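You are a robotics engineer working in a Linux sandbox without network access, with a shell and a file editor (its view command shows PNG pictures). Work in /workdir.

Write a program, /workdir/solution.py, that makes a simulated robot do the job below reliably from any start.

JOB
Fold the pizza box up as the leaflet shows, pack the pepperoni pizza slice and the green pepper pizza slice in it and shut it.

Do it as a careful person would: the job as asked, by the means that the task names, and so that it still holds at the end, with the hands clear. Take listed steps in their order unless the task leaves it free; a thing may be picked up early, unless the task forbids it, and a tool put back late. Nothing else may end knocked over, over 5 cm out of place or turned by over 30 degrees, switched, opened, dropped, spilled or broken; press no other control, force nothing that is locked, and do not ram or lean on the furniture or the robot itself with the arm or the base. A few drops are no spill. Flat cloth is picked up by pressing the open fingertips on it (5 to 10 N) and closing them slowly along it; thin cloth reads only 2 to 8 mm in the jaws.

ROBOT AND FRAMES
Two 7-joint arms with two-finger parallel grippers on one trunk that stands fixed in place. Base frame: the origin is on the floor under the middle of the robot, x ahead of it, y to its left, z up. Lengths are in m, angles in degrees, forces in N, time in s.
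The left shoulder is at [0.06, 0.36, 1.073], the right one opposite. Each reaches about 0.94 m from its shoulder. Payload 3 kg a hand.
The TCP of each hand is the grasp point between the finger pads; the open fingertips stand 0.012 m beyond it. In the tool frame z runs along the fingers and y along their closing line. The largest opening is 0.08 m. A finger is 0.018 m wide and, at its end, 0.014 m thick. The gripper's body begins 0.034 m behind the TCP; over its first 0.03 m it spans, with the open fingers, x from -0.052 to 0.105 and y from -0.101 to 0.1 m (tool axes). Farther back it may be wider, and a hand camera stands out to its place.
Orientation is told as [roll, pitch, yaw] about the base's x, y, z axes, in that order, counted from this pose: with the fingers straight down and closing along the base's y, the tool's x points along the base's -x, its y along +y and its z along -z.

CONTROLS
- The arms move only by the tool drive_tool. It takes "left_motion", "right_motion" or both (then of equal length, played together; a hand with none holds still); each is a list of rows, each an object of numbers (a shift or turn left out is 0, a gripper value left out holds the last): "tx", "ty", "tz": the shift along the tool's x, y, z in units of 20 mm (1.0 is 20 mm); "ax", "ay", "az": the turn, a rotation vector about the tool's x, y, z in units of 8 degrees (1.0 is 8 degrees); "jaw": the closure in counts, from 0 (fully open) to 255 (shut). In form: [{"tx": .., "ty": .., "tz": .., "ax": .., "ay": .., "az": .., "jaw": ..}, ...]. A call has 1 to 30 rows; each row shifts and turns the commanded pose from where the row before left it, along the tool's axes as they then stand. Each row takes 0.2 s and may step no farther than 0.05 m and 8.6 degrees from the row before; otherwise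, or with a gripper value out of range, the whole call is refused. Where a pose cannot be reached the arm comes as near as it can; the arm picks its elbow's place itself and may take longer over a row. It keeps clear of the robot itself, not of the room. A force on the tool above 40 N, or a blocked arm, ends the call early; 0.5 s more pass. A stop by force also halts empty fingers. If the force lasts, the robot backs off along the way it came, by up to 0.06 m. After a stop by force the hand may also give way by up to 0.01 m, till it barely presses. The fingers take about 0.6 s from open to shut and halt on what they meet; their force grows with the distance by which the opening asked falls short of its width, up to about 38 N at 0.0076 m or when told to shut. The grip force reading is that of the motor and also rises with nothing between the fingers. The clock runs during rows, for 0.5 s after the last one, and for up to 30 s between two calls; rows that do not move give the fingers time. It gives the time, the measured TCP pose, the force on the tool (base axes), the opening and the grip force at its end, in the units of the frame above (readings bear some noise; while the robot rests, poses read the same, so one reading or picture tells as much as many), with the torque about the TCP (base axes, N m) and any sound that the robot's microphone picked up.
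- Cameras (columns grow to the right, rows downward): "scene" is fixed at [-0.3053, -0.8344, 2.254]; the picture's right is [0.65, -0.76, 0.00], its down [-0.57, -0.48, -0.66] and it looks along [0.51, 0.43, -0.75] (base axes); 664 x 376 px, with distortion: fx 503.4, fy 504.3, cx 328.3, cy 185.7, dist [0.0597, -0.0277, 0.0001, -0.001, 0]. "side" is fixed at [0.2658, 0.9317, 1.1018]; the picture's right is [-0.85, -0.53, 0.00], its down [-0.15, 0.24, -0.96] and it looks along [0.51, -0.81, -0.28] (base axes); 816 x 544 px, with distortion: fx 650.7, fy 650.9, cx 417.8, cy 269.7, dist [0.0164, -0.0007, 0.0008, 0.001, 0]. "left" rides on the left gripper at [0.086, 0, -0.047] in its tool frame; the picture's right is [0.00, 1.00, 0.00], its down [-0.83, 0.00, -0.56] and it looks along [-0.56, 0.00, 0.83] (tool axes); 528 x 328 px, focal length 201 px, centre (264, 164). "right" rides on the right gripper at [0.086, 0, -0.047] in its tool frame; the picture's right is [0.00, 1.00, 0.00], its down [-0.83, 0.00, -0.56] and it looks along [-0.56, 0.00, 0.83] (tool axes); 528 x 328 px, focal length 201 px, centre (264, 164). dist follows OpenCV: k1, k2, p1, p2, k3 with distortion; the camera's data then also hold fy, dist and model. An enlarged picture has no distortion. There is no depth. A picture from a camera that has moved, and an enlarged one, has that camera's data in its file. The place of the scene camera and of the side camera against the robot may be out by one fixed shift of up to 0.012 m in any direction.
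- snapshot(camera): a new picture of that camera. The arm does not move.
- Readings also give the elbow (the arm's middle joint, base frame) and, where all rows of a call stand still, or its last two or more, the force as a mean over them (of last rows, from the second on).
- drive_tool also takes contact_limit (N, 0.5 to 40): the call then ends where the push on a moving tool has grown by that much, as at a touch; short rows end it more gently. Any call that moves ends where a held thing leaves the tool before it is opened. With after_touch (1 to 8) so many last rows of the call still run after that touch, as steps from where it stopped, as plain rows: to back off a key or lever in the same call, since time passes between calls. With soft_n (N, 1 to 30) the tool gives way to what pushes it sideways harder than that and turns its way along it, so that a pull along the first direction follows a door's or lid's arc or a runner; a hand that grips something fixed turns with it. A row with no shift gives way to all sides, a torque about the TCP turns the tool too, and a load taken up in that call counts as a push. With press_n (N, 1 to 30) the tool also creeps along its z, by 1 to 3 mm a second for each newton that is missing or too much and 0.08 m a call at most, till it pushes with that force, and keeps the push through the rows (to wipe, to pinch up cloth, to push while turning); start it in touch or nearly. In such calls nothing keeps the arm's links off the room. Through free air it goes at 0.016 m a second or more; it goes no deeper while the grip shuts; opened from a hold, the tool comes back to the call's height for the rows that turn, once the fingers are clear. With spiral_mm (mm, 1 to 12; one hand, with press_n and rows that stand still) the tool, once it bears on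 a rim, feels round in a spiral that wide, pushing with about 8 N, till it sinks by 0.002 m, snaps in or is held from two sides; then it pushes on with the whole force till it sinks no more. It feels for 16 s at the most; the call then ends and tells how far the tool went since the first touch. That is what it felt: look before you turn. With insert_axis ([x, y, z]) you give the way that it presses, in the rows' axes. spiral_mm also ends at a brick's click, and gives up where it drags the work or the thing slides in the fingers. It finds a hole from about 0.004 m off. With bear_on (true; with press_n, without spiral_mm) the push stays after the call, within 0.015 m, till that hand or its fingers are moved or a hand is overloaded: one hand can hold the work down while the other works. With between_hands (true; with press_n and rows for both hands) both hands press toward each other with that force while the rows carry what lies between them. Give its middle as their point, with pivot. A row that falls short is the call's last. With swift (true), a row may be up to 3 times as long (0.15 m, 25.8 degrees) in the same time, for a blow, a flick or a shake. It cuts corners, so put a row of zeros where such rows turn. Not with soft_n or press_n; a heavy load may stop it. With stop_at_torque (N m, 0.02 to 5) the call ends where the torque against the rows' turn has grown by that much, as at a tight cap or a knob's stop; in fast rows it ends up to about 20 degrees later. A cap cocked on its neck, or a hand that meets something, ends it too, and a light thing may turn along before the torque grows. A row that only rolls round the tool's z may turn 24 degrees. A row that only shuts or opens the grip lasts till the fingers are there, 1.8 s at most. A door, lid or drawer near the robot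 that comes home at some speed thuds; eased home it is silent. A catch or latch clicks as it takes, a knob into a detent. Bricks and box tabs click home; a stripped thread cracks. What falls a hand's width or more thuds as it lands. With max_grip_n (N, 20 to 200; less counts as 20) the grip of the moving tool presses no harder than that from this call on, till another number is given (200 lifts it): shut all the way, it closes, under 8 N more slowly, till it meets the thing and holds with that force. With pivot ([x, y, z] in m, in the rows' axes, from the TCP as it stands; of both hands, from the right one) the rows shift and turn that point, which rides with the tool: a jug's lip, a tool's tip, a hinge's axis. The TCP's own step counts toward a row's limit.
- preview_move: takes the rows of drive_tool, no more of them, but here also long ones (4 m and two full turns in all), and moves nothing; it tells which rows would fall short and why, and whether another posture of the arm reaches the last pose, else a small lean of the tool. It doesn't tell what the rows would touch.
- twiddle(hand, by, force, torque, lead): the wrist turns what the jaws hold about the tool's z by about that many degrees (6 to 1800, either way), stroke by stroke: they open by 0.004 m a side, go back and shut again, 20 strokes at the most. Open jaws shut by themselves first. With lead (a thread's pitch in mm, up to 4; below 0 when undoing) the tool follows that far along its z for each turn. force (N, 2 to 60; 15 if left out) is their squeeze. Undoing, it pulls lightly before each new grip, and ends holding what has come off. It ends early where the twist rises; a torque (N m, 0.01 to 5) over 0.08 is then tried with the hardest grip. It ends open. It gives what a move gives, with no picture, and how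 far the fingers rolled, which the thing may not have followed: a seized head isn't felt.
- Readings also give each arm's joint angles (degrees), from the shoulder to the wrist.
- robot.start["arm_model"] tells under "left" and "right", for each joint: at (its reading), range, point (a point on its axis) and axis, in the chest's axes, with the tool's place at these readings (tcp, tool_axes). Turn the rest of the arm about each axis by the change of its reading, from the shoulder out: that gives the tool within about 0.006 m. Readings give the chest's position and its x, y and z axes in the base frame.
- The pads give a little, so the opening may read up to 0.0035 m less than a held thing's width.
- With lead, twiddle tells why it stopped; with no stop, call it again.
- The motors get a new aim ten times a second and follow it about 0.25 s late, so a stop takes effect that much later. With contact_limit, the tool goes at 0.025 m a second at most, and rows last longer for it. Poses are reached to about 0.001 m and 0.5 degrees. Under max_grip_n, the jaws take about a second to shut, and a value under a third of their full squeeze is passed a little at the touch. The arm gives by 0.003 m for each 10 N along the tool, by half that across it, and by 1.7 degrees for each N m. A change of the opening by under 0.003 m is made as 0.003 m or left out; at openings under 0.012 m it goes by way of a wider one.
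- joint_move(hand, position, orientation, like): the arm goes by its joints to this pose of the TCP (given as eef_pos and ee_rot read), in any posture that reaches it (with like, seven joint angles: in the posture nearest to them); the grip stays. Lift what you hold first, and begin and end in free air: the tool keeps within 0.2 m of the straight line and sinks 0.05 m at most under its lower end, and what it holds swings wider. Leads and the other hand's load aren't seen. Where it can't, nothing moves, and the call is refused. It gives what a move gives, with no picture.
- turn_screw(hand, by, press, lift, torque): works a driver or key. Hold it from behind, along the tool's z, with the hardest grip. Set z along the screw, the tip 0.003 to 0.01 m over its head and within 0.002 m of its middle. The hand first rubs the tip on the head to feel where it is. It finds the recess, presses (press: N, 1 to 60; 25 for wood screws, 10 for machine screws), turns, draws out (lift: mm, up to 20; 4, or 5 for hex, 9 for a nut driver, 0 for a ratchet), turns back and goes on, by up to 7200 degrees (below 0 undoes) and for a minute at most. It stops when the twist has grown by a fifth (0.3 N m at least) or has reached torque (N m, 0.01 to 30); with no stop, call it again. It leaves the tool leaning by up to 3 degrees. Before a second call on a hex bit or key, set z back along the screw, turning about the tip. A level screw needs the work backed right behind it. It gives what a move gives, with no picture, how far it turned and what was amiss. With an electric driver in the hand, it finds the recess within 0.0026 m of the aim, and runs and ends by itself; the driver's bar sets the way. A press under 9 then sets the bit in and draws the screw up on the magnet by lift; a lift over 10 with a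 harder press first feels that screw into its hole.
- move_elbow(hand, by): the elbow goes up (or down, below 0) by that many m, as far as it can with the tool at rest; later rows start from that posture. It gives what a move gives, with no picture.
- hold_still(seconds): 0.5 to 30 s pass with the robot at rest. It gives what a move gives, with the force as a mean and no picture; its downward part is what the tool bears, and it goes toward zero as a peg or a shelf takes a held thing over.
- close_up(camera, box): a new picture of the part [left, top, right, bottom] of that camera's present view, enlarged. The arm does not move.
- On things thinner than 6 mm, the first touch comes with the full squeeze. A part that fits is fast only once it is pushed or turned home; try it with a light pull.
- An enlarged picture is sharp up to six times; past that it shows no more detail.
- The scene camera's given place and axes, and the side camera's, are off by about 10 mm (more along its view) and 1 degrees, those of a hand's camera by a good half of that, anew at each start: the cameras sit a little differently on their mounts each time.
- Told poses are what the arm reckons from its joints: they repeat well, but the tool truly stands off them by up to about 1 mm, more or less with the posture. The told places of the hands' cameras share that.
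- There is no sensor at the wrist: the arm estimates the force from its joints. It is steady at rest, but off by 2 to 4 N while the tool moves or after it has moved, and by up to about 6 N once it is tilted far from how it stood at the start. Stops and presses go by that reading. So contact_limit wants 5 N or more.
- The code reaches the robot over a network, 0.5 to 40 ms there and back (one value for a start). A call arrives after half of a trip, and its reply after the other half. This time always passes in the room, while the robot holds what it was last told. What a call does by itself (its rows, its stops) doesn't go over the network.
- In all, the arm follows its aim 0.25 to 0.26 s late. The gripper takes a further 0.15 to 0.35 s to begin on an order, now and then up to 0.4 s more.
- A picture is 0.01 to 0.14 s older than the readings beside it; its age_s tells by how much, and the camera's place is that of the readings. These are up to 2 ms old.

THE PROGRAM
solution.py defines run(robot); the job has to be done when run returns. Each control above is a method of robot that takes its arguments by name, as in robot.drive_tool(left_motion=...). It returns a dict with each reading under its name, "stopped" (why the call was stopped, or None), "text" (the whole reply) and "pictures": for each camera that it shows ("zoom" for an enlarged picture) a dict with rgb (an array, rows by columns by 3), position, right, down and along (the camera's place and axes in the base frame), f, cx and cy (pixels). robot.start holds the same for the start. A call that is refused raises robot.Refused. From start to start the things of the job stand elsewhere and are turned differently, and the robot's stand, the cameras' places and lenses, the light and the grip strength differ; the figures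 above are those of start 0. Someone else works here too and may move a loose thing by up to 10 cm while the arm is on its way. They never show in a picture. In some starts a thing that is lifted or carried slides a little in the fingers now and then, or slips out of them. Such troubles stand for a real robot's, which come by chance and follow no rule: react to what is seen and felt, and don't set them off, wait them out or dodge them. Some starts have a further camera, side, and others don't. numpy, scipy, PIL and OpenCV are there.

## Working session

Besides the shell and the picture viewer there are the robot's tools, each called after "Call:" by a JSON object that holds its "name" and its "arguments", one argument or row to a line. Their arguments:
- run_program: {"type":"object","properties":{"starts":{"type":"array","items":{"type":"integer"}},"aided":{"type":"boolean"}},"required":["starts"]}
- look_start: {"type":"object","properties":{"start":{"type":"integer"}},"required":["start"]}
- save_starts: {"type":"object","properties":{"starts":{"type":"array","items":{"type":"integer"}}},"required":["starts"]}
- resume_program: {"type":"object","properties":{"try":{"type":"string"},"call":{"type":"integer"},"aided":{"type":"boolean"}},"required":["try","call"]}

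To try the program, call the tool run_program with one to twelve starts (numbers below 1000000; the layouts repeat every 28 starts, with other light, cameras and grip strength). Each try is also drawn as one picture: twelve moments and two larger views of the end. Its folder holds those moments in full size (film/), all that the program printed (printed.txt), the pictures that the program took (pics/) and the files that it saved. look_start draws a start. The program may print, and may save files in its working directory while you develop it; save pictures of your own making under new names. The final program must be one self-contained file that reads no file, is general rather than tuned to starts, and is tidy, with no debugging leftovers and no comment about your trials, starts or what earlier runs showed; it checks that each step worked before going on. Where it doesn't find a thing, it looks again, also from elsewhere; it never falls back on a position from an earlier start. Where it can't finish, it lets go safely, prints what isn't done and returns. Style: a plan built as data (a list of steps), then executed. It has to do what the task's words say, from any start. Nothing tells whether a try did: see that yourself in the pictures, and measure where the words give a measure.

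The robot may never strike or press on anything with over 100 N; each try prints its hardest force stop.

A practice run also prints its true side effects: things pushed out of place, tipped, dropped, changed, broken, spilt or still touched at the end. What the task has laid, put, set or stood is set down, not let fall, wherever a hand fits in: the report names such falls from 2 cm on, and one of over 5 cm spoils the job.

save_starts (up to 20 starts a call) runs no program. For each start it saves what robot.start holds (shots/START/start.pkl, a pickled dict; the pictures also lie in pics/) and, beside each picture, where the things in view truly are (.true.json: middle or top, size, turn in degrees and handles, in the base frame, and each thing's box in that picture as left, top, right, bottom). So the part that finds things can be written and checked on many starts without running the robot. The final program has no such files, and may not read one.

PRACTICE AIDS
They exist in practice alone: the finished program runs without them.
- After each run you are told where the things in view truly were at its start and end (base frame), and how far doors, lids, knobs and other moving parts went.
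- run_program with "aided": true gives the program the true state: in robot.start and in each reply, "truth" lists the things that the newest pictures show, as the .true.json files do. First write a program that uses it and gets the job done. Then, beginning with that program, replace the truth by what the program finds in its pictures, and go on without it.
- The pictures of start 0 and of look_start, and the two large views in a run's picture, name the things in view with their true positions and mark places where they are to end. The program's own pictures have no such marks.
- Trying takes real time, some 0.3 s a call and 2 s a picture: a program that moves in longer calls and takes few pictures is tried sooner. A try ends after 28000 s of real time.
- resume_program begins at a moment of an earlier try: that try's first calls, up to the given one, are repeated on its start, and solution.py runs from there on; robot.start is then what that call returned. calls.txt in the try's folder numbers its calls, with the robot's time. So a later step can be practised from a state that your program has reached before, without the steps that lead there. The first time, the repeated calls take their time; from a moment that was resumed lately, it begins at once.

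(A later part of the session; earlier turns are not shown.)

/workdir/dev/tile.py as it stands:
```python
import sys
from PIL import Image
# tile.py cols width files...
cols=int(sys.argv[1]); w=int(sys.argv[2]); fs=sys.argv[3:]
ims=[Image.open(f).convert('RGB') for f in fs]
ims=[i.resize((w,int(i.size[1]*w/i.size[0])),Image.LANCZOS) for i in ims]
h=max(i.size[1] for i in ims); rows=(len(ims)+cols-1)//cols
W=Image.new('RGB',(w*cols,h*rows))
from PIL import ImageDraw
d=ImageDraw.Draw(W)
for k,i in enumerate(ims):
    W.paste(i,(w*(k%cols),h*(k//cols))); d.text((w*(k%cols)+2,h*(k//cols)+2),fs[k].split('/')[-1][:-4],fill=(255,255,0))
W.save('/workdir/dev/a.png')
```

Call:
{"name": "run_program", "arguments": {
  "starts": [1043,1044,1045,1046,1047,1048,1049,1050,1051,1052,1053,1054],
  "aided": false
}}

```text
start 1043: the program ran to its end; ended at 1066 s after 525 calls; force stops 0; side effects: none; picture: runs/137_start1043/film.png
truly, at the start (base frame, m): pizza box middle [0.629, 0.203, 0.741], turned 28.0 degrees; pepperoni pizza slice middle [0.847, -0.062, 0.761], turned 142.0 degrees; pizza box inside top [0.628, 0.204, 0.743], turned 28.0 degrees; green pepper pizza slice middle [0.743, -0.183, 0.761], turned 137.0 degrees; pizza box left back ear middle [0.471, 0.254, 0.741], turned to 0.0 degrees (shut 90.0, open 0.0); pizza box back wall middle [0.572, 0.309, 0.741], turned to -0.0 degrees (shut 90.0, open 0.0); pizza box left side middle [0.527, 0.148, 0.741], turned to 0.0 degrees (shut 90.0, open 0.0); pizza box left lid wing middle [0.423, 0.364, 0.741], turned to 0.0 degrees (shut 90.0, open 0.0); pizza box lid middle [0.517, 0.411, 0.741], turned to 0.0 degrees (shut 90.0, open 0.0); pizza box right back ear middle [0.674, 0.363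, 0.741], turned to 0.0 degrees (shut 90.0, open 0.0); pizza box left front ear middle [0.586, 0.04, 0.741], turned to -0.0 degrees (shut 90.0, open 0.0); pizza box right lid wing middle [0.609, 0.464, 0.741], turned to 0.0 degrees (shut 90.0, open 0.0); pizza box right side middle [0.731, 0.258, 0.741], turned to 0.0 degrees (shut 90.0, open 0.0); pizza box lid flap middle [0.465, 0.509, 0.741], turned to 0.0 degrees (shut 90.0, open 0.0); pizza box front wall middle [0.686, 0.096, 0.741], turned to -0.0 degrees (shut 90.0, open 0.0); pizza box wall top middle [0.699, 0.072, 0.741], turned to -0.0 degrees (shut 90.0, open 0.0)
truly, at the end (base frame, m): pizza box middle [0.635, 0.091, 0.741], turned 85.0 degrees; pepperoni pizza slice middle [0.668, 0.087, 0.752], turned 175.0 degrees; pizza box inside top [0.633, 0.091, 0.743], turned 85.0 degrees; green pepper pizza slice middle [0.59, 0.093, 0.752], turned 175.0 degrees
truly, parts that move: pizza box left back ear turns from 90 (shut) to 0 (open) degrees: 0 at the start, -8.4 to 142.8 on the way, 89.4 at the end; pizza box back wall turns from 90 (shut) to 0 (open) degrees: -0 at the start, -0.4 to 90.5 on the way, 87.3 at the end; pizza box left side turns from 90 (shut) to 0 (open) degrees: 0 at the start, 0 to 138.6 on the way, 89.4 at the end; pizza box left lid wing turns from 90 (shut) to 0 (open) degrees: 0 at the start, -0.2 to 98.5 on the way, 87.6 at the end; pizza box lid turns from 90 (shut) to 0 (open) degrees: 0 at the start, -2.5 to 90.5 on the way, 90.5 at the end; pizza box right back ear turns from 90 (shut) to 0 (open) degrees: 0 at the start, -5 to 143.8 on the way, 89.4 at the end; pizza box left front ear turns from 90 (shut) to 0 (open) degrees: -0 at the start, -8.5 to 145.5 on the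 way, 89.6 at the end; pizza box right lid wing turns from 90 (shut) to 0 (open) degrees: 0 at the start, -0.1 to 99.1 on the way, 87.6 at the end
The box is folded, packed and shut.

start 1044: the program ran to its end; ended at 1088 s after 529 calls; force stops 0; side effects: none; picture: runs/137_start1044/film.png
truly, at the start (base frame, m): pizza box middle [0.691, 0.178, 0.741], turned -9.0 degrees; pepperoni pizza slice middle [0.84, -0.301, 0.761], turned 88.0 degrees; pizza box inside top [0.691, 0.18, 0.743], turned -9.0 degrees; green pepper pizza slice middle [0.681, -0.286, 0.761], turned 83.0 degrees; pizza box left side middle [0.577, 0.197, 0.741], turned to 0.0 degrees (shut 90.0, open 0.0); pizza box left front ear middle [0.557, 0.076, 0.741], turned to -0.0 degrees (shut 90.0, open 0.0); pizza box left back ear middle [0.597, 0.316, 0.741], turned to 0.0 degrees (shut 90.0, open 0.0); pizza box front wall middle [0.671, 0.059, 0.741], turned to -0.0 degrees (shut 90.0, open 0.0); pizza box back wall middle [0.711, 0.297, 0.741], turned to -0.0 degrees (shut 90.0, open 0.0); pizza box wall top middle [0.667, 0.032, 0.741], turned to -0.0 degrees (shut 90.0, open 0.0); pizza box inner wall middle [0.662, 0.006, 0.741], turned to 0.0 degrees (shut 90.0, open 0.0); pizza box right side middle [0.805, 0.159, 0.741], turned to 0.0 degrees (shut 90.0, open 0.0); pizza box right front ear middle [0.785, 0.039, 0.741], turned to -0.0 degrees (shut 90.0, open 0.0); pizza box right back ear middle [0.825, 0.278, 0.741], turned to 0.0 degrees (shut 90.0, open 0.0); pizza box left lid wing middle [0.626, 0.432, 0.741], turned to 0.0 degrees (shut 90.0, open 0.0); pizza box lid middle [0.73, 0.411, 0.741], turned to 0.0 degrees (shut 90.0, open 0.0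)
truly, at the end (base frame, m): pizza box middle [0.653, 0.06, 0.741], turned 86.0 degrees; pepperoni pizza slice middle [0.686, 0.054, 0.752], turned 176.0 degrees; pizza box inside top [0.651, 0.06, 0.743], turned 86.0 degrees; green pepper pizza slice middle [0.607, 0.059, 0.752], turned 176.0 degrees
truly, parts that move: pizza box left side turns from 90 (shut) to 0 (open) degrees: 0 at the start, 0 to 138.5 on the way, 89.5 at the end; pizza box left front ear turns from 90 (shut) to 0 (open) degrees: -0 at the start, -8.5 to 147.4 on the way, 89.6 at the end; pizza box left back ear turns from 90 (shut) to 0 (open) degrees: 0 at the start, -8.5 to 144.7 on the way, 89.4 at the end; pizza box front wall turns from 90 (shut) to 0 (open) degrees: -0 at the start, -0.1 to 90.7 on the way, 89.5 at the end; pizza box back wall turns from 90 (shut) to 0 (open) degrees: -0 at the start, -0.3 to 90.5 on the way, 88.1 at the end; pizza box wall top turns from 90 (shut) to 0 (open) degrees: -0 at the start, -0 to 93.6 on the way, 80.1 at the end; pizza box inner wall turns from 90 (shut) to 0 (open) degrees: 0 at the start, 0 to 111 on the way, 99 at the end; pizza box right side turns from 90 (shut) to 0 (open) degrees: 0 at the start, 0 to 141.4 on the way, 89.6 at the end
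The box is folded, packed and shut.

start 1045: the program ran to its end; ended at 1097 s after 527 calls; force stops 0; side effects: none; picture: runs/137_start1045/film.png
truly, at the start (base frame, m): pizza box middle [0.651, 0.179, 0.741], turned -22.0 degrees; pepperoni pizza slice middle [0.733, -0.26, 0.761], turned 46.0 degrees; pizza box inside top [0.652, 0.181, 0.743], turned -22.0 degrees; green pepper pizza slice middle [0.624, -0.143, 0.761], turned 41.0 degrees; pizza box left side middle [0.544, 0.223, 0.741], turned to 0.0 degrees (shut 90.0, open 0.0); pizza box left front ear middle [0.498, 0.11, 0.741], turned to -0.0 degrees (shut 90.0, open 0.0); pizza box left back ear middle [0.589, 0.334, 0.741], turned to 0.0 degrees (shut 90.0, open 0.0); serving board middle [0.678, -0.201, 0.746], turned 43.0 degrees; pizza box front wall middle [0.606, 0.068, 0.741], turned to -0.0 degrees (shut 90.0, open 0.0); pizza box back wall middle [0.697, 0.291, 0.741], turned to -0.0 degrees (shut 90.0, open 0.0); pizza box wall top middle [0.595, 0.042, 0.741], turned to -0.0 degrees (shut 90.0, open 0.0); pizza box inner wall middle [0.585, 0.017, 0.741], turned to 0.0 degrees (shut 90.0, open 0.0); pizza box right side middle [0.758, 0.136, 0.741], turned to 0.0 degrees (shut 90.0, open 0.0); pizza box left lid wing middle [0.643, 0.441, 0.741], turned to 0.0 degrees (shut 90.0, open 0.0); pizza box right front ear middle [0.712, 0.023, 0.741], turned to -0.0 degrees (shut 90.0, open 0.0); pizza box lid middle [0.74, 0.398, 0.741], turned to 0.0 degrees (shut 90.0, open 0.0)
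truly, at the end (base frame, m): pizza box middle [0.574, 0.128, 0.741], turned 81.0 degrees; pepperoni pizza slice middle [0.608, 0.12, 0.752], turned 171.0 degrees; pizza box inside top [0.572, 0.128, 0.743], turned 81.0 degrees; green pepper pizza slice middle [0.53, 0.13, 0.752], turned 171.0 degrees
truly, parts that move: pizza box left side turns from 90 (shut) to 0 (open) degrees: 0 at the start, 0 to 140 on the way, 89.2 at the end; pizza box left front ear turns from 90 (shut) to 0 (open) degrees: -0 at the start, -11.4 to 146.2 on the way, 89.6 at the end; pizza box left back ear turns from 90 (shut) to 0 (open) degrees: 0 at the start, -11.4 to 144.2 on the way, 89.4 at the end; pizza box front wall turns from 90 (shut) to 0 (open) degrees: -0 at the start, -0.1 to 90.2 on the way, 89.5 at the end; pizza box back wall turns from 90 (shut) to 0 (open) degrees: -0 at the start, -0.4 to 90.5 on the way, 87.2 at the end; pizza box wall top turns from 90 (shut) to 0 (open) degrees: -0 at the start, -0 to 97.8 on the way, 81.3 at the end; pizza box inner wall turns from 90 (shut) to 0 (open) degrees: 0 at the start, 0 to 106.8 on the way, 97.7 at the end; pizza box right side turns from 90 (shut) to 0 (open) degrees: 0 at the start, 0 to 139.3 on the way, 89.3 at the end
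The box is folded, packed and shut.

start 1046: the program ran to its end; ended at 1159 s after 578 calls; force stops 0; side effects: none; picture: runs/137_start1046/film.png
truly, at the start (base frame, m): pizza box middle [0.714, 0.094, 0.741], turned 1.0 degrees; pepperoni pizza slice middle [0.701, -0.192, 0.761], turned -93.0 degrees; pizza box inside top [0.714, 0.095, 0.743], turned 1.0 degrees; green pepper pizza slice middle [0.86, -0.208, 0.761], turned -98.0 degrees; pizza box left side middle [0.598, 0.093, 0.741], turned to 0.0 degrees (shut 90.0, open 0.0); pizza box left back ear middle [0.597, 0.213, 0.741], turned to 0.0 degrees (shut 90.0, open 0.0); pizza box back wall middle [0.713, 0.215, 0.741], turned to -0.0 degrees (shut 90.0, open 0.0); pizza box left front ear middle [0.599, -0.03, 0.741], turned to -0.0 degrees (shut 90.0, open 0.0); pizza box left lid wing middle [0.606, 0.332, 0.741], turned to 0.0 degrees (shut 90.0, open 0.0); serving board middle [0.78, -0.2, 0.746], turned -96.0 degrees; pizza box front wall middle [0.715, -0.027, 0.741], turned to -0.0 degrees (shut 90.0, open 0.0); pizza box lid middle [0.712, 0.33, 0.741], turned to 0.0 degrees (shut 90.0, open 0.0); pizza box inner wall middle [0.715, -0.081, 0.741], turned to 0.0 degrees (shut 90.0, open 0.0); pizza box wall top middle [0.715, -0.054, 0.741], turned to -0.0 degrees (shut 90.0, open 0.0); pizza box right side middle [0.829, 0.095, 0.741], turned to 0.0 degrees (shut 90.0, open 0.0); pizza box right back ear middle [0.828, 0.215, 0.741], turned to 0.0 degrees (shut 90.0, open 0.0)
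truly, at the end (base frame, m): pizza box middle [0.634, 0.087, 0.741], turned 87.0 degrees; pepperoni pizza slice middle [0.589, 0.088, 0.752], turned -3.0 degrees; pizza box inside top [0.633, 0.087, 0.743], turned 87.0 degrees; green pepper pizza slice middle [0.665, 0.084, 0.752], turned -4.0 degrees
truly, parts that move: pizza box left side turns from 90 (shut) to 0 (open) degrees: 0 at the start, 0 to 141.9 on the way, 89.5 at the end; pizza box left back ear turns from 90 (shut) to 0 (open) degrees: 0 at the start, -12.5 to 143.3 on the way, 89.4 at the end; pizza box back wall turns from 90 (shut) to 0 (open) degrees: -0 at the start, -0.2 to 90.5 on the way, 87.6 at the end; pizza box left front ear turns from 90 (shut) to 0 (open) degrees: -0 at the start, -12.2 to 147.2 on the way, 89.6 at the end; pizza box left lid wing turns from 90 (shut) to 0 (open) degrees: 0 at the start, -0.1 to 99.2 on the way, 87.7 at the end; pizza box front wall turns from 90 (shut) to 0 (open) degrees: -0 at the start, -0.1 to 90.8 on the way, 89.5 at the end; pizza box lid turns from 90 (shut) to 0 (open) degrees: 0 at the start, -1.6 to 90.2 on the way, 90.2 at the end; pizza box inner wall turns from 90 (shut) to 0 (open) degrees: 0 at the start, 0 to 120 on the way, 99.9 at the end
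The green pepper slice did not stay in the jaws.
The box is folded, packed and shut.

start 1047: the program ran to its end; ended at 1144 s after 568 calls; force stops 0; side effects: none; picture: runs/137_start1047/film.png
truly, at the start (base frame, m): pizza box middle [0.692, 0.393, 0.741], turned 8.0 degrees; pepperoni pizza slice middle [0.841, -0.092, 0.761], turned 151.0 degrees; pizza box inside top [0.692, 0.394, 0.743], turned 8.0 degrees; green pepper pizza slice middle [0.756, -0.227, 0.761], turned 146.0 degrees; pizza box left side middle [0.578, 0.377, 0.741], turned to 0.0 degrees (shut 90.0, open 0.0); pizza box left back ear middle [0.561, 0.496, 0.741], turned to 0.0 degrees (shut 90.0, open 0.0); pizza box left front ear middle [0.595, 0.255, 0.741], turned to -0.0 degrees (shut 90.0, open 0.0); serving board middle [0.799, -0.16, 0.746], turned 148.0 degrees; pizza box left lid wing middle [0.554, 0.615, 0.741], turned to 0.0 degrees (shut 90.0, open 0.0); pizza box back wall middle [0.676, 0.512, 0.741], turned to -0.0 degrees (shut 90.0, open 0.0); pizza box front wall middle [0.709, 0.273, 0.741], turned to -0.0 degrees (shut 90.0, open 0.0); pizza box wall top middle [0.713, 0.246, 0.741], turned to -0.0 degrees (shut 90.0, open 0.0); pizza box inner wall middle [0.717, 0.219, 0.741], turned to 0.0 degrees (shut 90.0, open 0.0); pizza box lid middle [0.66, 0.627, 0.741], turned to 0.0 degrees (shut 90.0, open 0.0); pizza box right side middle [0.807, 0.409, 0.741], turned to 0.0 degrees (shut 90.0, open 0.0); pizza box right back ear middle [0.79, 0.528, 0.741], turned to 0.0 degrees (shut 90.0, open 0.0)
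truly, at the end (base frame, m): pizza box middle [0.661, 0.048, 0.741], turned 83.0 degrees; pepperoni pizza slice middle [0.693, 0.041, 0.752], turned 173.0 degrees; pizza box inside top [0.66, 0.048, 0.743], turned 83.0 degrees; green pepper pizza slice middle [0.616, 0.051, 0.752], turned 173.0 degrees
truly, parts that move: pizza box left side turns from 90 (shut) to 0 (open) degrees: 0 at the start, 0 to 139.3 on the way, 89.5 at the end; pizza box left back ear turns from 90 (shut) to 0 (open) degrees: 0 at the start, -9.9 to 144.2 on the way, 89.5 at the end; pizza box left front ear turns from 90 (shut) to 0 (open) degrees: -0 at the start, -9.9 to 144.3 on the way, 89.6 at the end; pizza box left lid wing turns from 90 (shut) to 0 (open) degrees: 0 at the start, -0.1 to 98.5 on the way, 87.6 at the end; pizza box back wall turns from 90 (shut) to 0 (open) degrees: -0 at the start, -0.2 to 90.5 on the way, 88.4 at the end; pizza box front wall turns from 90 (shut) to 0 (open) degrees: -0 at the start, -0.1 to 90.7 on the way, 89.5 at the end; pizza box wall top turns from 90 (shut) to 0 (open) degrees: -0 at the start, -0 to 94.3 on the way, 79.9 at the end; pizza box inner wall turns from 90 (shut) to 0 (open) degrees: 0 at the start, 0 to 111 on the way, 99.2 at the end
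The box is folded, packed and shut.

start 1048: the program ran to its end; ended at 1093 s after 518 calls; force stops 0; side effects: none; picture: runs/137_start1048/film.png
truly, at the start (base frame, m): pizza box middle [0.723, 0.166, 0.741], turned -1.0 degrees; pepperoni pizza slice middle [0.71, -0.19, 0.761], turned 144.0 degrees; pizza box inside top [0.723, 0.168, 0.743], turned -1.0 degrees; green pepper pizza slice middle [0.609, -0.314, 0.761], turned 139.0 degrees; serving board middle [0.659, -0.252, 0.746], turned 141.0 degrees; pizza box left back ear middle [0.609, 0.288, 0.741], turned to 0.0 degrees (shut 90.0, open 0.0); pizza box left side middle [0.607, 0.168, 0.741], turned to 0.0 degrees (shut 90.0, open 0.0); pizza box back wall middle [0.725, 0.287, 0.741], turned to -0.0 degrees (shut 90.0, open 0.0); pizza box left lid wing middle [0.621, 0.407, 0.741], turned to 0.0 degrees (shut 90.0, open 0.0); pizza box lid middle [0.727, 0.402, 0.741], turned to 0.0 degrees (shut 90.0, open 0.0); pizza box left front ear middle [0.605, 0.046, 0.741], turned to -0.0 degrees (shut 90.0, open 0.0); pizza box right back ear middle [0.84, 0.284, 0.741], turned to 0.0 degrees (shut 90.0, open 0.0); pizza box right side middle [0.838, 0.164, 0.741], turned to 0.0 degrees (shut 90.0, open 0.0); pizza box front wall middle [0.721, 0.045, 0.741], turned to -0.0 degrees (shut 90.0, open 0.0); pizza box inner wall middle [0.72, -0.009, 0.741], turned to 0.0 degrees (shut 90.0, open 0.0); pizza box wall top middle [0.72, 0.018, 0.741], turned to -0.0 degrees (shut 90.0, open 0.0)
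truly, at the end (base frame, m): pizza box middle [0.633, 0.09, 0.741], turned 84.0 degrees; pepperoni pizza slice middle [0.664, 0.085, 0.752], turned 174.0 degrees; pizza box inside top [0.632, 0.09, 0.743], turned 84.0 degrees; green pepper pizza slice middle [0.589, 0.094, 0.752], turned 174.0 degrees
truly, parts that move: pizza box left back ear turns from 90 (shut) to 0 (open) degrees: 0 at the start, -7.7 to 142.8 on the way, 89.4 at the end; pizza box left side turns from 90 (shut) to 0 (open) degrees: 0 at the start, 0 to 139.6 on the way, 89.3 at the end; pizza box back wall turns from 90 (shut) to 0 (open) degrees: -0 at the start, -0.4 to 90.5 on the way, 88.2 at the end; pizza box left lid wing turns from 90 (shut) to 0 (open) degrees: 0 at the start, -0.2 to 99.1 on the way, 87.6 at the end; pizza box lid turns from 90 (shut) to 0 (open) degrees: 0 at the start, -1.8 to 89.9 on the way, 89.9 at the end; pizza box left front ear turns from 90 (shut) to 0 (open) degrees: -0 at the start, -7.4 to 145.8 on the way, 89.6 at the end; pizza box right back ear turns from 90 (shut) to 0 (open) degrees: 0 at the start, -10.5 to 142.5 on the way, 89.4 at the end; pizza box right side turns from 90 (shut) to 0 (open) degrees: 0 at the start, 0 to 139.6 on the way, 89.2 at the end
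The box is folded, packed and shut.

start 1049: the program ran to its end; ended at 1051 s after 508 calls; force stops 0; side effects: none; picture: runs/137_start1049/film.png
truly, at the start (base frame, m): pizza box middle [0.649, 0.226, 0.741], turned 24.0 degrees; pepperoni pizza slice middle [0.865, -0.125, 0.761], turned 123.0 degrees; pizza box inside top [0.649, 0.228, 0.743], turned 24.0 degrees; green pepper pizza slice middle [0.726, -0.205, 0.761], turned 118.0 degrees; serving board middle [0.795, -0.165, 0.746], turned 120.0 degrees; pizza box left back ear middle [0.495, 0.289, 0.741], turned to 0.0 degrees (shut 90.0, open 0.0); pizza box left side middle [0.544, 0.179, 0.741], turned to 0.0 degrees (shut 90.0, open 0.0); pizza box left front ear middle [0.593, 0.067, 0.741], turned to -0.0 degrees (shut 90.0, open 0.0); pizza box inner wall middle [0.72, 0.066, 0.741], turned to 0.0 degrees (shut 90.0, open 0.0); pizza box wall top middle [0.709, 0.091, 0.741], turned to -0.0 degrees (shut 90.0, open 0.0); pizza box back wall middle [0.6, 0.336, 0.741], turned to -0.0 degrees (shut 90.0, open 0.0); pizza box left lid wing middle [0.455, 0.402, 0.741], turned to 0.0 degrees (shut 90.0, open 0.0); pizza box front wall middle [0.698, 0.116, 0.741], turned to -0.0 degrees (shut 90.0, open 0.0); pizza box lid middle [0.553, 0.442, 0.741], turned to 0.0 degrees (shut 90.0, open 0.0); pizza box right back ear middle [0.706, 0.383, 0.741], turned to 0.0 degrees (shut 90.0, open 0.0); pizza box right side middle [0.755, 0.273, 0.741], turned to 0.0 degrees (shut 90.0, open 0.0)
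truly, at the end (base frame, m): pizza box middle [0.631, 0.088, 0.741], turned 86.0 degrees; pepperoni pizza slice middle [0.664, 0.081, 0.752], turned 176.0 degrees; pizza box inside top [0.63, 0.088, 0.743], turned 86.0 degrees; green pepper pizza slice middle [0.585, 0.085, 0.752], turned 176.0 degrees
truly, parts that move: pizza box left back ear turns from 90 (shut) to 0 (open) degrees: 0 at the start, -11.1 to 143.8 on the way, 89.5 at the end; pizza box left side turns from 90 (shut) to 0 (open) degrees: 0 at the start, 0 to 139.9 on the way, 89.3 at the end; pizza box left front ear turns from 90 (shut) to 0 (open) degrees: -0 at the start, -11.2 to 144.9 on the way, 89.6 at the end; pizza box inner wall turns from 90 (shut) to 0 (open) degrees: 0 at the start, 0 to 111.9 on the way, 99 at the end; pizza box wall top turns from 90 (shut) to 0 (open) degrees: -0 at the start, -0 to 94.2 on the way, 80 at the end; pizza box back wall turns from 90 (shut) to 0 (open) degrees: -0 at the start, -0.3 to 90.5 on the way, 88.3 at the end; pizza box left lid wing turns from 90 (shut) to 0 (open) degrees: 0 at the start, 0 to 99.1 on the way, 87.6 at the end; pizza box front wall turns from 90 (shut) to 0 (open) degrees: -0 at the start, -0.1 to 90.7 on the way, 89.5 at the end
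The box is folded, packed and shut.

start 1050: the program ran to its end; ended at 1053 s after 516 calls; force stops 0; side effects: none; picture: runs/137_start1050/film.png
truly, at the start (base frame, m): pizza box middle [0.616, 0.098, 0.741], turned 17.0 degrees; pepperoni pizza slice middle [0.901, -0.168, 0.761], turned 141.0 degrees; pizza box inside top [0.615, 0.1, 0.743], turned 17.0 degrees; green pepper pizza slice middle [0.793, -0.287, 0.761], turned 136.0 degrees; pizza box right back ear middle [0.69, 0.248, 0.741], turned to 0.0 degrees (shut 90.0, open 0.0); pizza box back wall middle [0.58, 0.213, 0.741], turned to -0.0 degrees (shut 90.0, open 0.0); pizza box right lid wing middle [0.645, 0.358, 0.741], turned to 0.0 degrees (shut 90.0, open 0.0); pizza box lid middle [0.545, 0.324, 0.741], turned to 0.0 degrees (shut 90.0, open 0.0); pizza box right side middle [0.726, 0.133, 0.741], turned to 0.0 degrees (shut 90.0, open 0.0); pizza box left back ear middle [0.47, 0.178, 0.741], turned to 0.0 degrees (shut 90.0, open 0.0); pizza box left lid wing middle [0.443, 0.295, 0.741], turned to 0.0 degrees (shut 90.0, open 0.0); pizza box lid flap middle [0.512, 0.429, 0.741], turned to 0.0 degrees (shut 90.0, open 0.0); pizza box left side middle [0.506, 0.063, 0.741], turned to 0.0 degrees (shut 90.0, open 0.0); pizza box right front ear middle [0.763, 0.016, 0.741], turned to -0.0 degrees (shut 90.0, open 0.0); pizza box front wall middle [0.652, -0.017, 0.741], turned to -0.0 degrees (shut 90.0, open 0.0); pizza box wall top middle [0.661, -0.043, 0.741], turned to -0.0 degrees (shut 90.0, open 0.0)
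truly, at the end (base frame, m): pizza box middle [0.634, 0.089, 0.741], turned 86.0 degrees; pepperoni pizza slice middle [0.665, 0.084, 0.752], turned 176.0 degrees; pizza box inside top [0.632, 0.089, 0.743], turned 86.0 degrees; green pepper pizza slice middle [0.589, 0.09, 0.752], turned 176.0 degrees
truly, parts that move: pizza box right back ear turns from 90 (shut) to 0 (open) degrees: 0 at the start, -10.9 to 142.6 on the way, 89.4 at the end; pizza box back wall turns from 90 (shut) to 0 (open) degrees: -0 at the start, -0.3 to 90.5 on the way, 88.1 at the end; pizza box right lid wing turns from 90 (shut) to 0 (open) degrees: 0 at the start, 0 to 99.1 on the way, 87.6 at the end; pizza box lid turns from 90 (shut) to 0 (open) degrees: 0 at the start, -1.5 to 89.4 on the way, 89.4 at the end; pizza box right side turns from 90 (shut) to 0 (open) degrees: 0 at the start, 0 to 139.8 on the way, 89.5 at the end; pizza box left back ear turns from 90 (shut) to 0 (open) degrees: 0 at the start, -9.4 to 141.7 on the way, 89.4 at the end; pizza box left lid wing turns from 90 (shut) to 0 (open) degrees: 0 at the start, -0.1 to 99.2 on the way, 87.6 at the end; pizza box lid flap turns from 90 (shut) to 0 (open) degrees: 0 at the start, 0 to 112.7 on the way, 89.8 at the end
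The box is folded, packed and shut.

start 1051: the program ran to its end; ended at 1051 s after 510 calls; force stops 0; side effects: none; picture: runs/137_start1051/film.png
truly, at the start (base frame, m): pizza box middle [0.615, 0.07, 0.741], turned -13.0 degrees; pepperoni pizza slice middle [0.801, -0.428, 0.761], turned 32.0 degrees; pizza box inside top [0.616, 0.071, 0.743], turned -13.0 degrees; green pepper pizza slice middle [0.723, -0.288, 0.761], turned 27.0 degrees; serving board middle [0.762, -0.358, 0.746], turned 29.0 degrees; pizza box left front ear middle [0.476, -0.024, 0.741], turned to -0.0 degrees (shut 90.0, open 0.0); pizza box left side middle [0.503, 0.095, 0.741], turned to 0.0 degrees (shut 90.0, open 0.0); pizza box inner wall middle [0.576, -0.101, 0.741], turned to 0.0 degrees (shut 90.0, open 0.0); pizza box wall top middle [0.582, -0.075, 0.741], turned to -0.0 degrees (shut 90.0, open 0.0); pizza box left back ear middle [0.53, 0.213, 0.741], turned to 0.0 degrees (shut 90.0, open 0.0); pizza box front wall middle [0.589, -0.048, 0.741], turned to -0.0 degrees (shut 90.0, open 0.0); pizza box right front ear middle [0.701, -0.075, 0.741], turned to -0.0 degrees (shut 90.0, open 0.0); pizza box back wall middle [0.642, 0.187, 0.741], turned to -0.0 degrees (shut 90.0, open 0.0)
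truly, at the end (base frame, m): pizza box middle [0.632, 0.088, 0.741], turned 86.0 degrees; pepperoni pizza slice middle [0.666, 0.084, 0.752], turned -4.0 degrees; pizza box inside top [0.631, 0.088, 0.743], turned 86.0 degrees; green pepper pizza slice middle [0.587, 0.089, 0.752], turned -4.0 degrees
truly, parts that move: pizza box left front ear turns from 90 (shut) to 0 (open) degrees: -0 at the start, -7.5 to 145.6 on the way, 89.6 at the end; pizza box left side turns from 90 (shut) to 0 (open) degrees: 0 at the start, 0 to 138.2 on the way, 89.4 at the end; pizza box inner wall turns from 90 (shut) to 0 (open) degrees: 0 at the start, 0 to 110.9 on the way, 98.7 at the end; pizza box wall top turns from 90 (shut) to 0 (open) degrees: -0 at the start, -0 to 94.8 on the way, 80.3 at the end; pizza box left back ear turns from 90 (shut) to 0 (open) degrees: 0 at the start, -7.5 to 144.1 on the way, 89.5 at the end; pizza box front wall turns from 90 (shut) to 0 (open) degrees: -0 at the start, -0.1 to 90.7 on the way, 89.5 at the end; pizza box right front ear turns from 90 (shut) to 0 (open) degrees: -0 at the start, -10.8 to 146.1 on the way, 89.6 at the end; pizza box back wall turns from 90 (shut) to 0 (open) degrees: -0 at the start, -0.6 to 90.5 on the way, 88.4 at the end
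The box is folded, packed and shut.

start 1052: the program ran to its end; ended at 1032 s after 503 calls; force stops 0; side effects: none; picture: runs/137_start1052/film.png
truly, at the start (base frame, m): pizza box middle [0.571, 0.301, 0.741], turned -8.0 degrees; pepperoni pizza slice middle [0.789, -0.085, 0.761], turned 75.0 degrees; pizza box inside top [0.571, 0.303, 0.743], turned -8.0 degrees; green pepper pizza slice middle [0.637, -0.034, 0.761], turned 70.0 degrees; serving board middle [0.713, -0.06, 0.746], turned 72.0 degrees; pizza box left side middle [0.456, 0.317, 0.741], turned to 0.0 degrees (shut 90.0, open 0.0); pizza box left front ear middle [0.439, 0.196, 0.741], turned to -0.0 degrees (shut 90.0, open 0.0); pizza box left back ear middle [0.473, 0.436, 0.741], turned to 0.0 degrees (shut 90.0, open 0.0); pizza box front wall middle [0.554, 0.182, 0.741], turned to -0.0 degrees (shut 90.0, open 0.0); pizza box wall top middle [0.55, 0.155, 0.741], turned to -0.0 degrees (shut 90.0, open 0.0); pizza box back wall middle [0.587, 0.421, 0.741], turned to -0.0 degrees (shut 90.0, open 0.0); pizza box inner wall middle [0.546, 0.128, 0.741], turned to 0.0 degrees (shut 90.0, open 0.0); pizza box right side middle [0.685, 0.285, 0.741], turned to 0.0 degrees (shut 90.0, open 0.0); pizza box right front ear middle [0.668, 0.164, 0.741], turned to -0.0 degrees (shut 90.0, open 0.0); pizza box left lid wing middle [0.499, 0.553, 0.741], turned to 0.0 degrees (shut 90.0, open 0.0); pizza box right back ear middle [0.701, 0.404, 0.741], turned to 0.0 degrees (shut 90.0, open 0.0)
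truly, at the end (base frame, m): pizza box middle [0.554, 0.2, 0.741], turned 88.0 degrees; pepperoni pizza slice middle [0.587, 0.195, 0.752], turned 178.0 degrees; pizza box inside top [0.552, 0.2, 0.743], turned 88.0 degrees; green pepper pizza slice middle [0.508, 0.199, 0.752], turned 178.0 degrees; pizza box right back ear middle [0.463, 0.268, 0.766], turned to 89.4 degrees (shut 90.0, open 0.0); pizza box right lid wing middle [0.553, 0.288, 0.775], turned to 87.6 degrees (shut 90.0, open 0.0); pizza box right side middle [0.557, 0.292, 0.766], turned to 89.2 degrees (shut 90.0, open 0.0)
truly, parts that move: pizza box left side turns from 90 (shut) to 0 (open) degrees: 0 at the start, 0 to 139.9 on the way, 89.5 at the end; pizza box left front ear turns from 90 (shut) to 0 (open) degrees: -0 at the start, -11.3 to 146.1 on the way, 89.6 at the end; pizza box left back ear turns from 90 (shut) to 0 (open) degrees: 0 at the start, -11.3 to 143.3 on the way, 89.4 at the end; pizza box front wall turns from 90 (shut) to 0 (open) degrees: -0 at the start, -0.1 to 90.7 on the way, 89.5 at the end; pizza box wall top turns from 90 (shut) to 0 (open) degrees: -0 at the start, -0 to 89.8 on the way, 79.5 at the end; pizza box back wall turns from 90 (shut) to 0 (open) degrees: -0 at the start, -0.3 to 90.5 on the way, 87.2 at the end; pizza box inner wall turns from 90 (shut) to 0 (open) degrees: 0 at the start, 0 to 119.3 on the way, 99.5 at the end; pizza box right side turns from 90 (shut) to 0 (open) degrees: 0 at the start, 0 to 138.4 on the way, 89.2 at the end
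The box is folded, packed and shut.

start 1053: the program ran to its end; ended at 1091 s after 527 calls; force stops 1, the hardest at 40 N; side effects: none; picture: runs/137_start1053/film.png
truly, at the start (base frame, m): pizza box middle [0.635, 0.232, 0.741], turned 22.0 degrees; pepperoni pizza slice middle [0.685, -0.18, 0.761], turned -30.0 degrees; pizza box inside top [0.634, 0.234, 0.743], turned 22.0 degrees; green pepper pizza slice middle [0.773, -0.047, 0.761], turned -35.0 degrees; pizza box back wall middle [0.59, 0.344, 0.741], turned to -0.0 degrees (shut 90.0, open 0.0); pizza box left back ear middle [0.483, 0.301, 0.741], turned to 0.0 degrees (shut 90.0, open 0.0); pizza box lid middle [0.547, 0.451, 0.741], turned to 0.0 degrees (shut 90.0, open 0.0); pizza box left lid wing middle [0.448, 0.415, 0.741], turned to 0.0 degrees (shut 90.0, open 0.0); serving board middle [0.729, -0.113, 0.746], turned -33.0 degrees; pizza box right back ear middle [0.697, 0.387, 0.741], turned to 0.0 degrees (shut 90.0, open 0.0); pizza box right lid wing middle [0.644, 0.494, 0.741], turned to 0.0 degrees (shut 90.0, open 0.0); pizza box left side middle [0.527, 0.189, 0.741], turned to 0.0 degrees (shut 90.0, open 0.0); pizza box lid flap middle [0.506, 0.554, 0.741], turned to 0.0 degrees (shut 90.0, open 0.0); pizza box right side middle [0.742, 0.275, 0.741], turned to 0.0 degrees (shut 90.0, open 0.0); pizza box front wall middle [0.68, 0.12, 0.741], turned to -0.0 degrees (shut 90.0, open 0.0); pizza box left front ear middle [0.573, 0.075, 0.741], turned to -0.0 degrees (shut 90.0, open 0.0)
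truly, at the end (base frame, m): pizza box middle [0.624, 0.098, 0.741], turned 86.0 degrees; pepperoni pizza slice middle [0.581, 0.099, 0.752], turned -4.0 degrees; pizza box inside top [0.623, 0.098, 0.743], turned 86.0 degrees; green pepper pizza slice middle [0.657, 0.095, 0.752], turned -4.0 degrees
truly, parts that move: pizza box back wall turns from 90 (shut) to 0 (open) degrees: -0 at the start, -0.4 to 90.5 on the way, 89 at the end; pizza box left back ear turns from 90 (shut) to 0 (open) degrees: 0 at the start, -6.8 to 144.2 on the way, 89.5 at the end; pizza box lid turns from 90 (shut) to 0 (open) degrees: 0 at the start, -2.4 to 88.7 on the way, 88.7 at the end; pizza box left lid wing turns from 90 (shut) to 0 (open) degrees: 0 at the start, 0 to 98.7 on the way, 87.5 at the end; pizza box right back ear turns from 90 (shut) to 0 (open) degrees: 0 at the start, -9.4 to 143.6 on the way, 89.5 at the end; pizza box right lid wing turns from 90 (shut) to 0 (open) degrees: 0 at the start, -0.2 to 98.8 on the way, 87.6 at the end; pizza box left side turns from 90 (shut) to 0 (open) degrees: 0 at the start, 0 to 137.9 on the way, 89 at the end; pizza box lid flap turns from 90 (shut) to 0 (open) degrees: 0 at the start, -0.3 to 112.5 on the way, 90.8 at the end
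Could not fold up one side: stopped in row 3 (left hand): the force on the tool passed its limit at 40 N (the readings are from after the stop); the commanded pose is now the measured one.
The box is folded, packed and shut.

start 1054: the program ran to its end; ended at 1105 s after 535 calls; force stops 0; side effects: none; picture: runs/137_start1054/film.png
truly, at the start (base frame, m): pizza box middle [0.653, 0.083, 0.741], turned -8.0 degrees; pepperoni pizza slice middle [0.704, -0.428, 0.761], turned 20.0 degrees; pizza box inside top [0.653, 0.085, 0.743], turned -8.0 degrees; green pepper pizza slice middle [0.658, -0.275, 0.761], turned 15.0 degrees; pizza box back wall middle [0.67, 0.203, 0.741], turned to -0.0 degrees (shut 90.0, open 0.0); pizza box left back ear middle [0.556, 0.219, 0.741], turned to 0.0 degrees (shut 90.0, open 0.0); pizza box left side middle [0.538, 0.1, 0.741], turned to 0.0 degrees (shut 90.0, open 0.0); pizza box right back ear middle [0.785, 0.186, 0.741], turned to 0.0 degrees (shut 90.0, open 0.0); serving board middle [0.681, -0.351, 0.746], turned 17.0 degrees; pizza box right side middle [0.767, 0.067, 0.741], turned to 0.0 degrees (shut 90.0, open 0.0); pizza box lid middle [0.687, 0.317, 0.741], turned to 0.0 degrees (shut 90.0, open 0.0); pizza box left lid wing middle [0.583, 0.336, 0.741], turned to 0.0 degrees (shut 90.0, open 0.0); pizza box front wall middle [0.635, -0.036, 0.741], turned to -0.0 degrees (shut 90.0, open 0.0); pizza box left front ear middle [0.521, -0.021, 0.741], turned to -0.0 degrees (shut 90.0, open 0.0); pizza box right lid wing middle [0.792, 0.305, 0.741], turned to 0.0 degrees (shut 90.0, open 0.0); pizza box wall top middle [0.631, -0.063, 0.741], turned to -0.0 degrees (shut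 90.0, open 0.0)
truly, at the end (base frame, m): pizza box middle [0.655, 0.058, 0.741], turned 85.0 degrees; pepperoni pizza slice middle [0.688, 0.051, 0.752], turned -5.0 degrees; pizza box inside top [0.654, 0.058, 0.743], turned 85.0 degrees; green pepper pizza slice middle [0.611, 0.06, 0.752], turned -5.0 degrees
truly, parts that move: pizza box back wall turns from 90 (shut) to 0 (open) degrees: -0 at the start, -0.3 to 90.5 on the way, 88.2 at the end; pizza box left back ear turns from 90 (shut) to 0 (open) degrees: 0 at the start, -9.3 to 143.1 on the way, 89.4 at the end; pizza box left side turns from 90 (shut) to 0 (open) degrees: 0 at the start, 0 to 139 on the way, 89.2 at the end; pizza box right back ear turns from 90 (shut) to 0 (open) degrees: 0 at the start, -9.7 to 142.8 on the way, 89.5 at the end; pizza box right side turns from 90 (shut) to 0 (open) degrees: 0 at the start, 0 to 139.2 on the way, 89.4 at the end; pizza box lid turns from 90 (shut) to 0 (open) degrees: 0 at the start, -1.8 to 89.4 on the way, 89.4 at the end; pizza box left lid wing turns from 90 (shut) to 0 (open) degrees: 0 at the start, -0.3 to 98.9 on the way, 87.6 at the end; pizza box front wall turns from 90 (shut) to 0 (open) degrees: -0 at the start, -0.1 to 90.8 on the way, 89.5 at the end
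The box is folded, packed and shut.
```

View /workdir/runs/137_start1046/film.png

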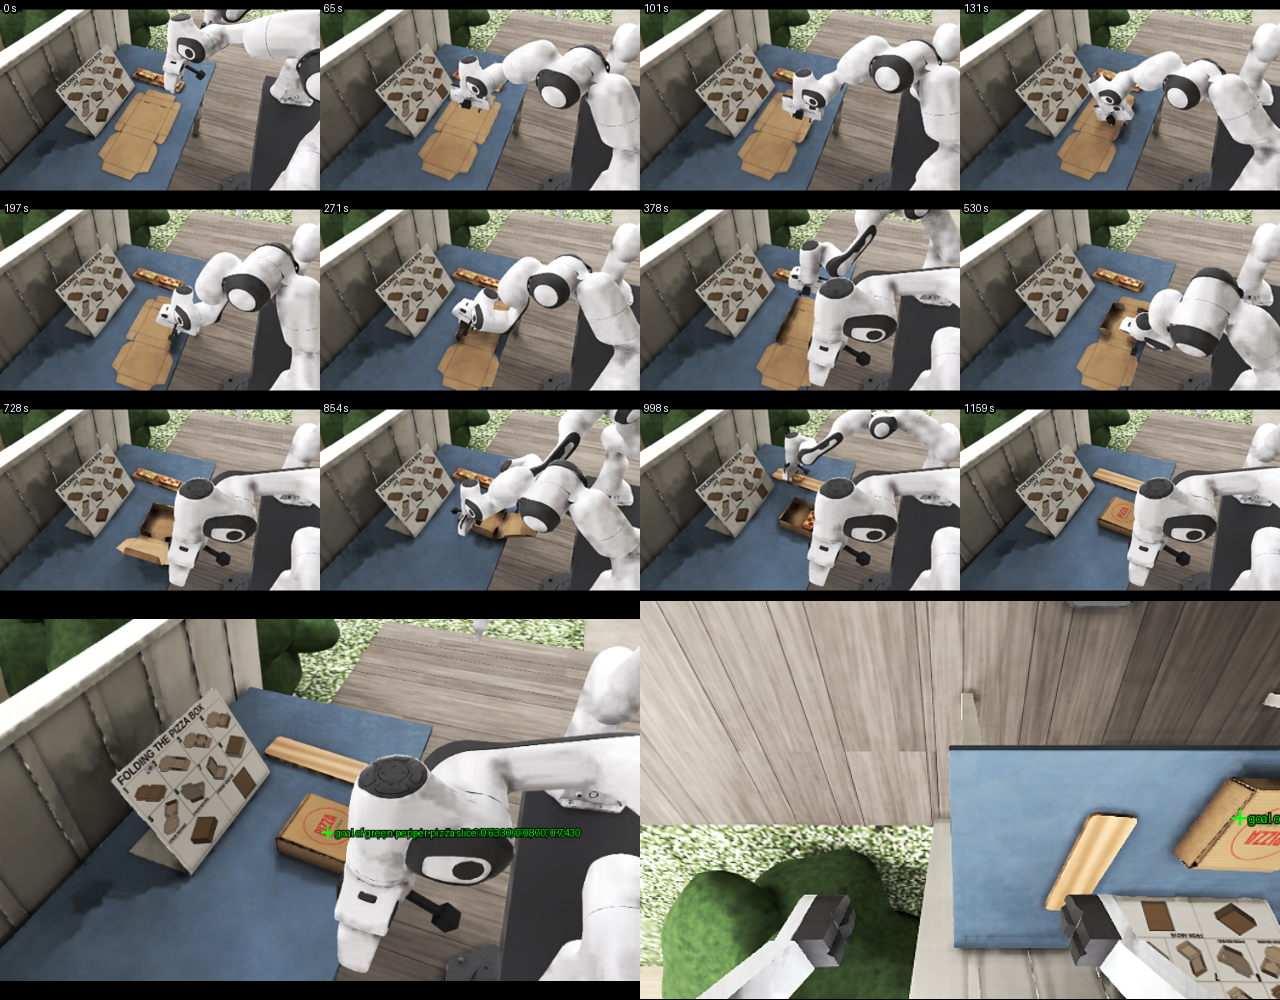

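```bash
cd /workdir; ls runs/137_start1046 runs/137_start1046/film; ls runs/137_start1046/pics | tail -12; head -c 600 runs/137_start1046/calls.txt
```

```text
runs/137_start1046:
calls.txt
film
film.png
pics
printed.txt
solution.py

runs/137_start1046/film:
00_0s.png
01_65s.png
02_101s.png
03_131s.png
04_197s.png
05_271s.png
06_378s.png
07_530s.png
08_728s.png
09_854s.png
10_998s.png
11_1159s.png
577_right.json
577_right.png
581_left.json
581_left.png
598_left.json
598_left.png
600_left.json
600_left.png
624_left.json
624_left.png
626_left.json
626_left.png
1 3.5 s joint_move
2 6.3 s joint_move
3 6.4 s snapshot
4 6.4 s snapshot
5 25.0 s joint_move
6 29.0 s joint_move
7 29.0 s snapshot
8 29.0 s snapshot
9 45.7 s joint_move
10 51.1 s joint_move
11 51.1 s snapshot
12 52.8 s drive_tool
13 52.9 s snapshot
14 54.6 s drive_tool
15 54.6 s snapshot
16 56.5 s drive_tool
17 56.6 s snapshot
18 59.7 s drive_tool
19 59.7 s snapshot
20 64.8 s joint_move
21 64.8 s snapshot
22 66.5 s drive_tool
23 67.6 s drive_tool
24 69.7 s drive_tool
25 70.8 s drive_tool
26 71.7 s drive_tool
27 73.2 s drive_tool
28 76.0 s drive_tool
29 76.7 s drive_tool
30 77.8 s drive_tool
31 
```

```bash
cd /workdir; fs=""; for s in $(seq 1043 1054); do fs="$fs $(ls runs/137_start$s/pics/*_left.png | sort -V | tail -2 | tr '\n' ' ')"; done; python3 dev/tile.py 4 420 $fs; ls -la dev/a.png
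```

```text
-rw-r--r-- 1 agent agent 3806666 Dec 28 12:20 dev/a.png
```

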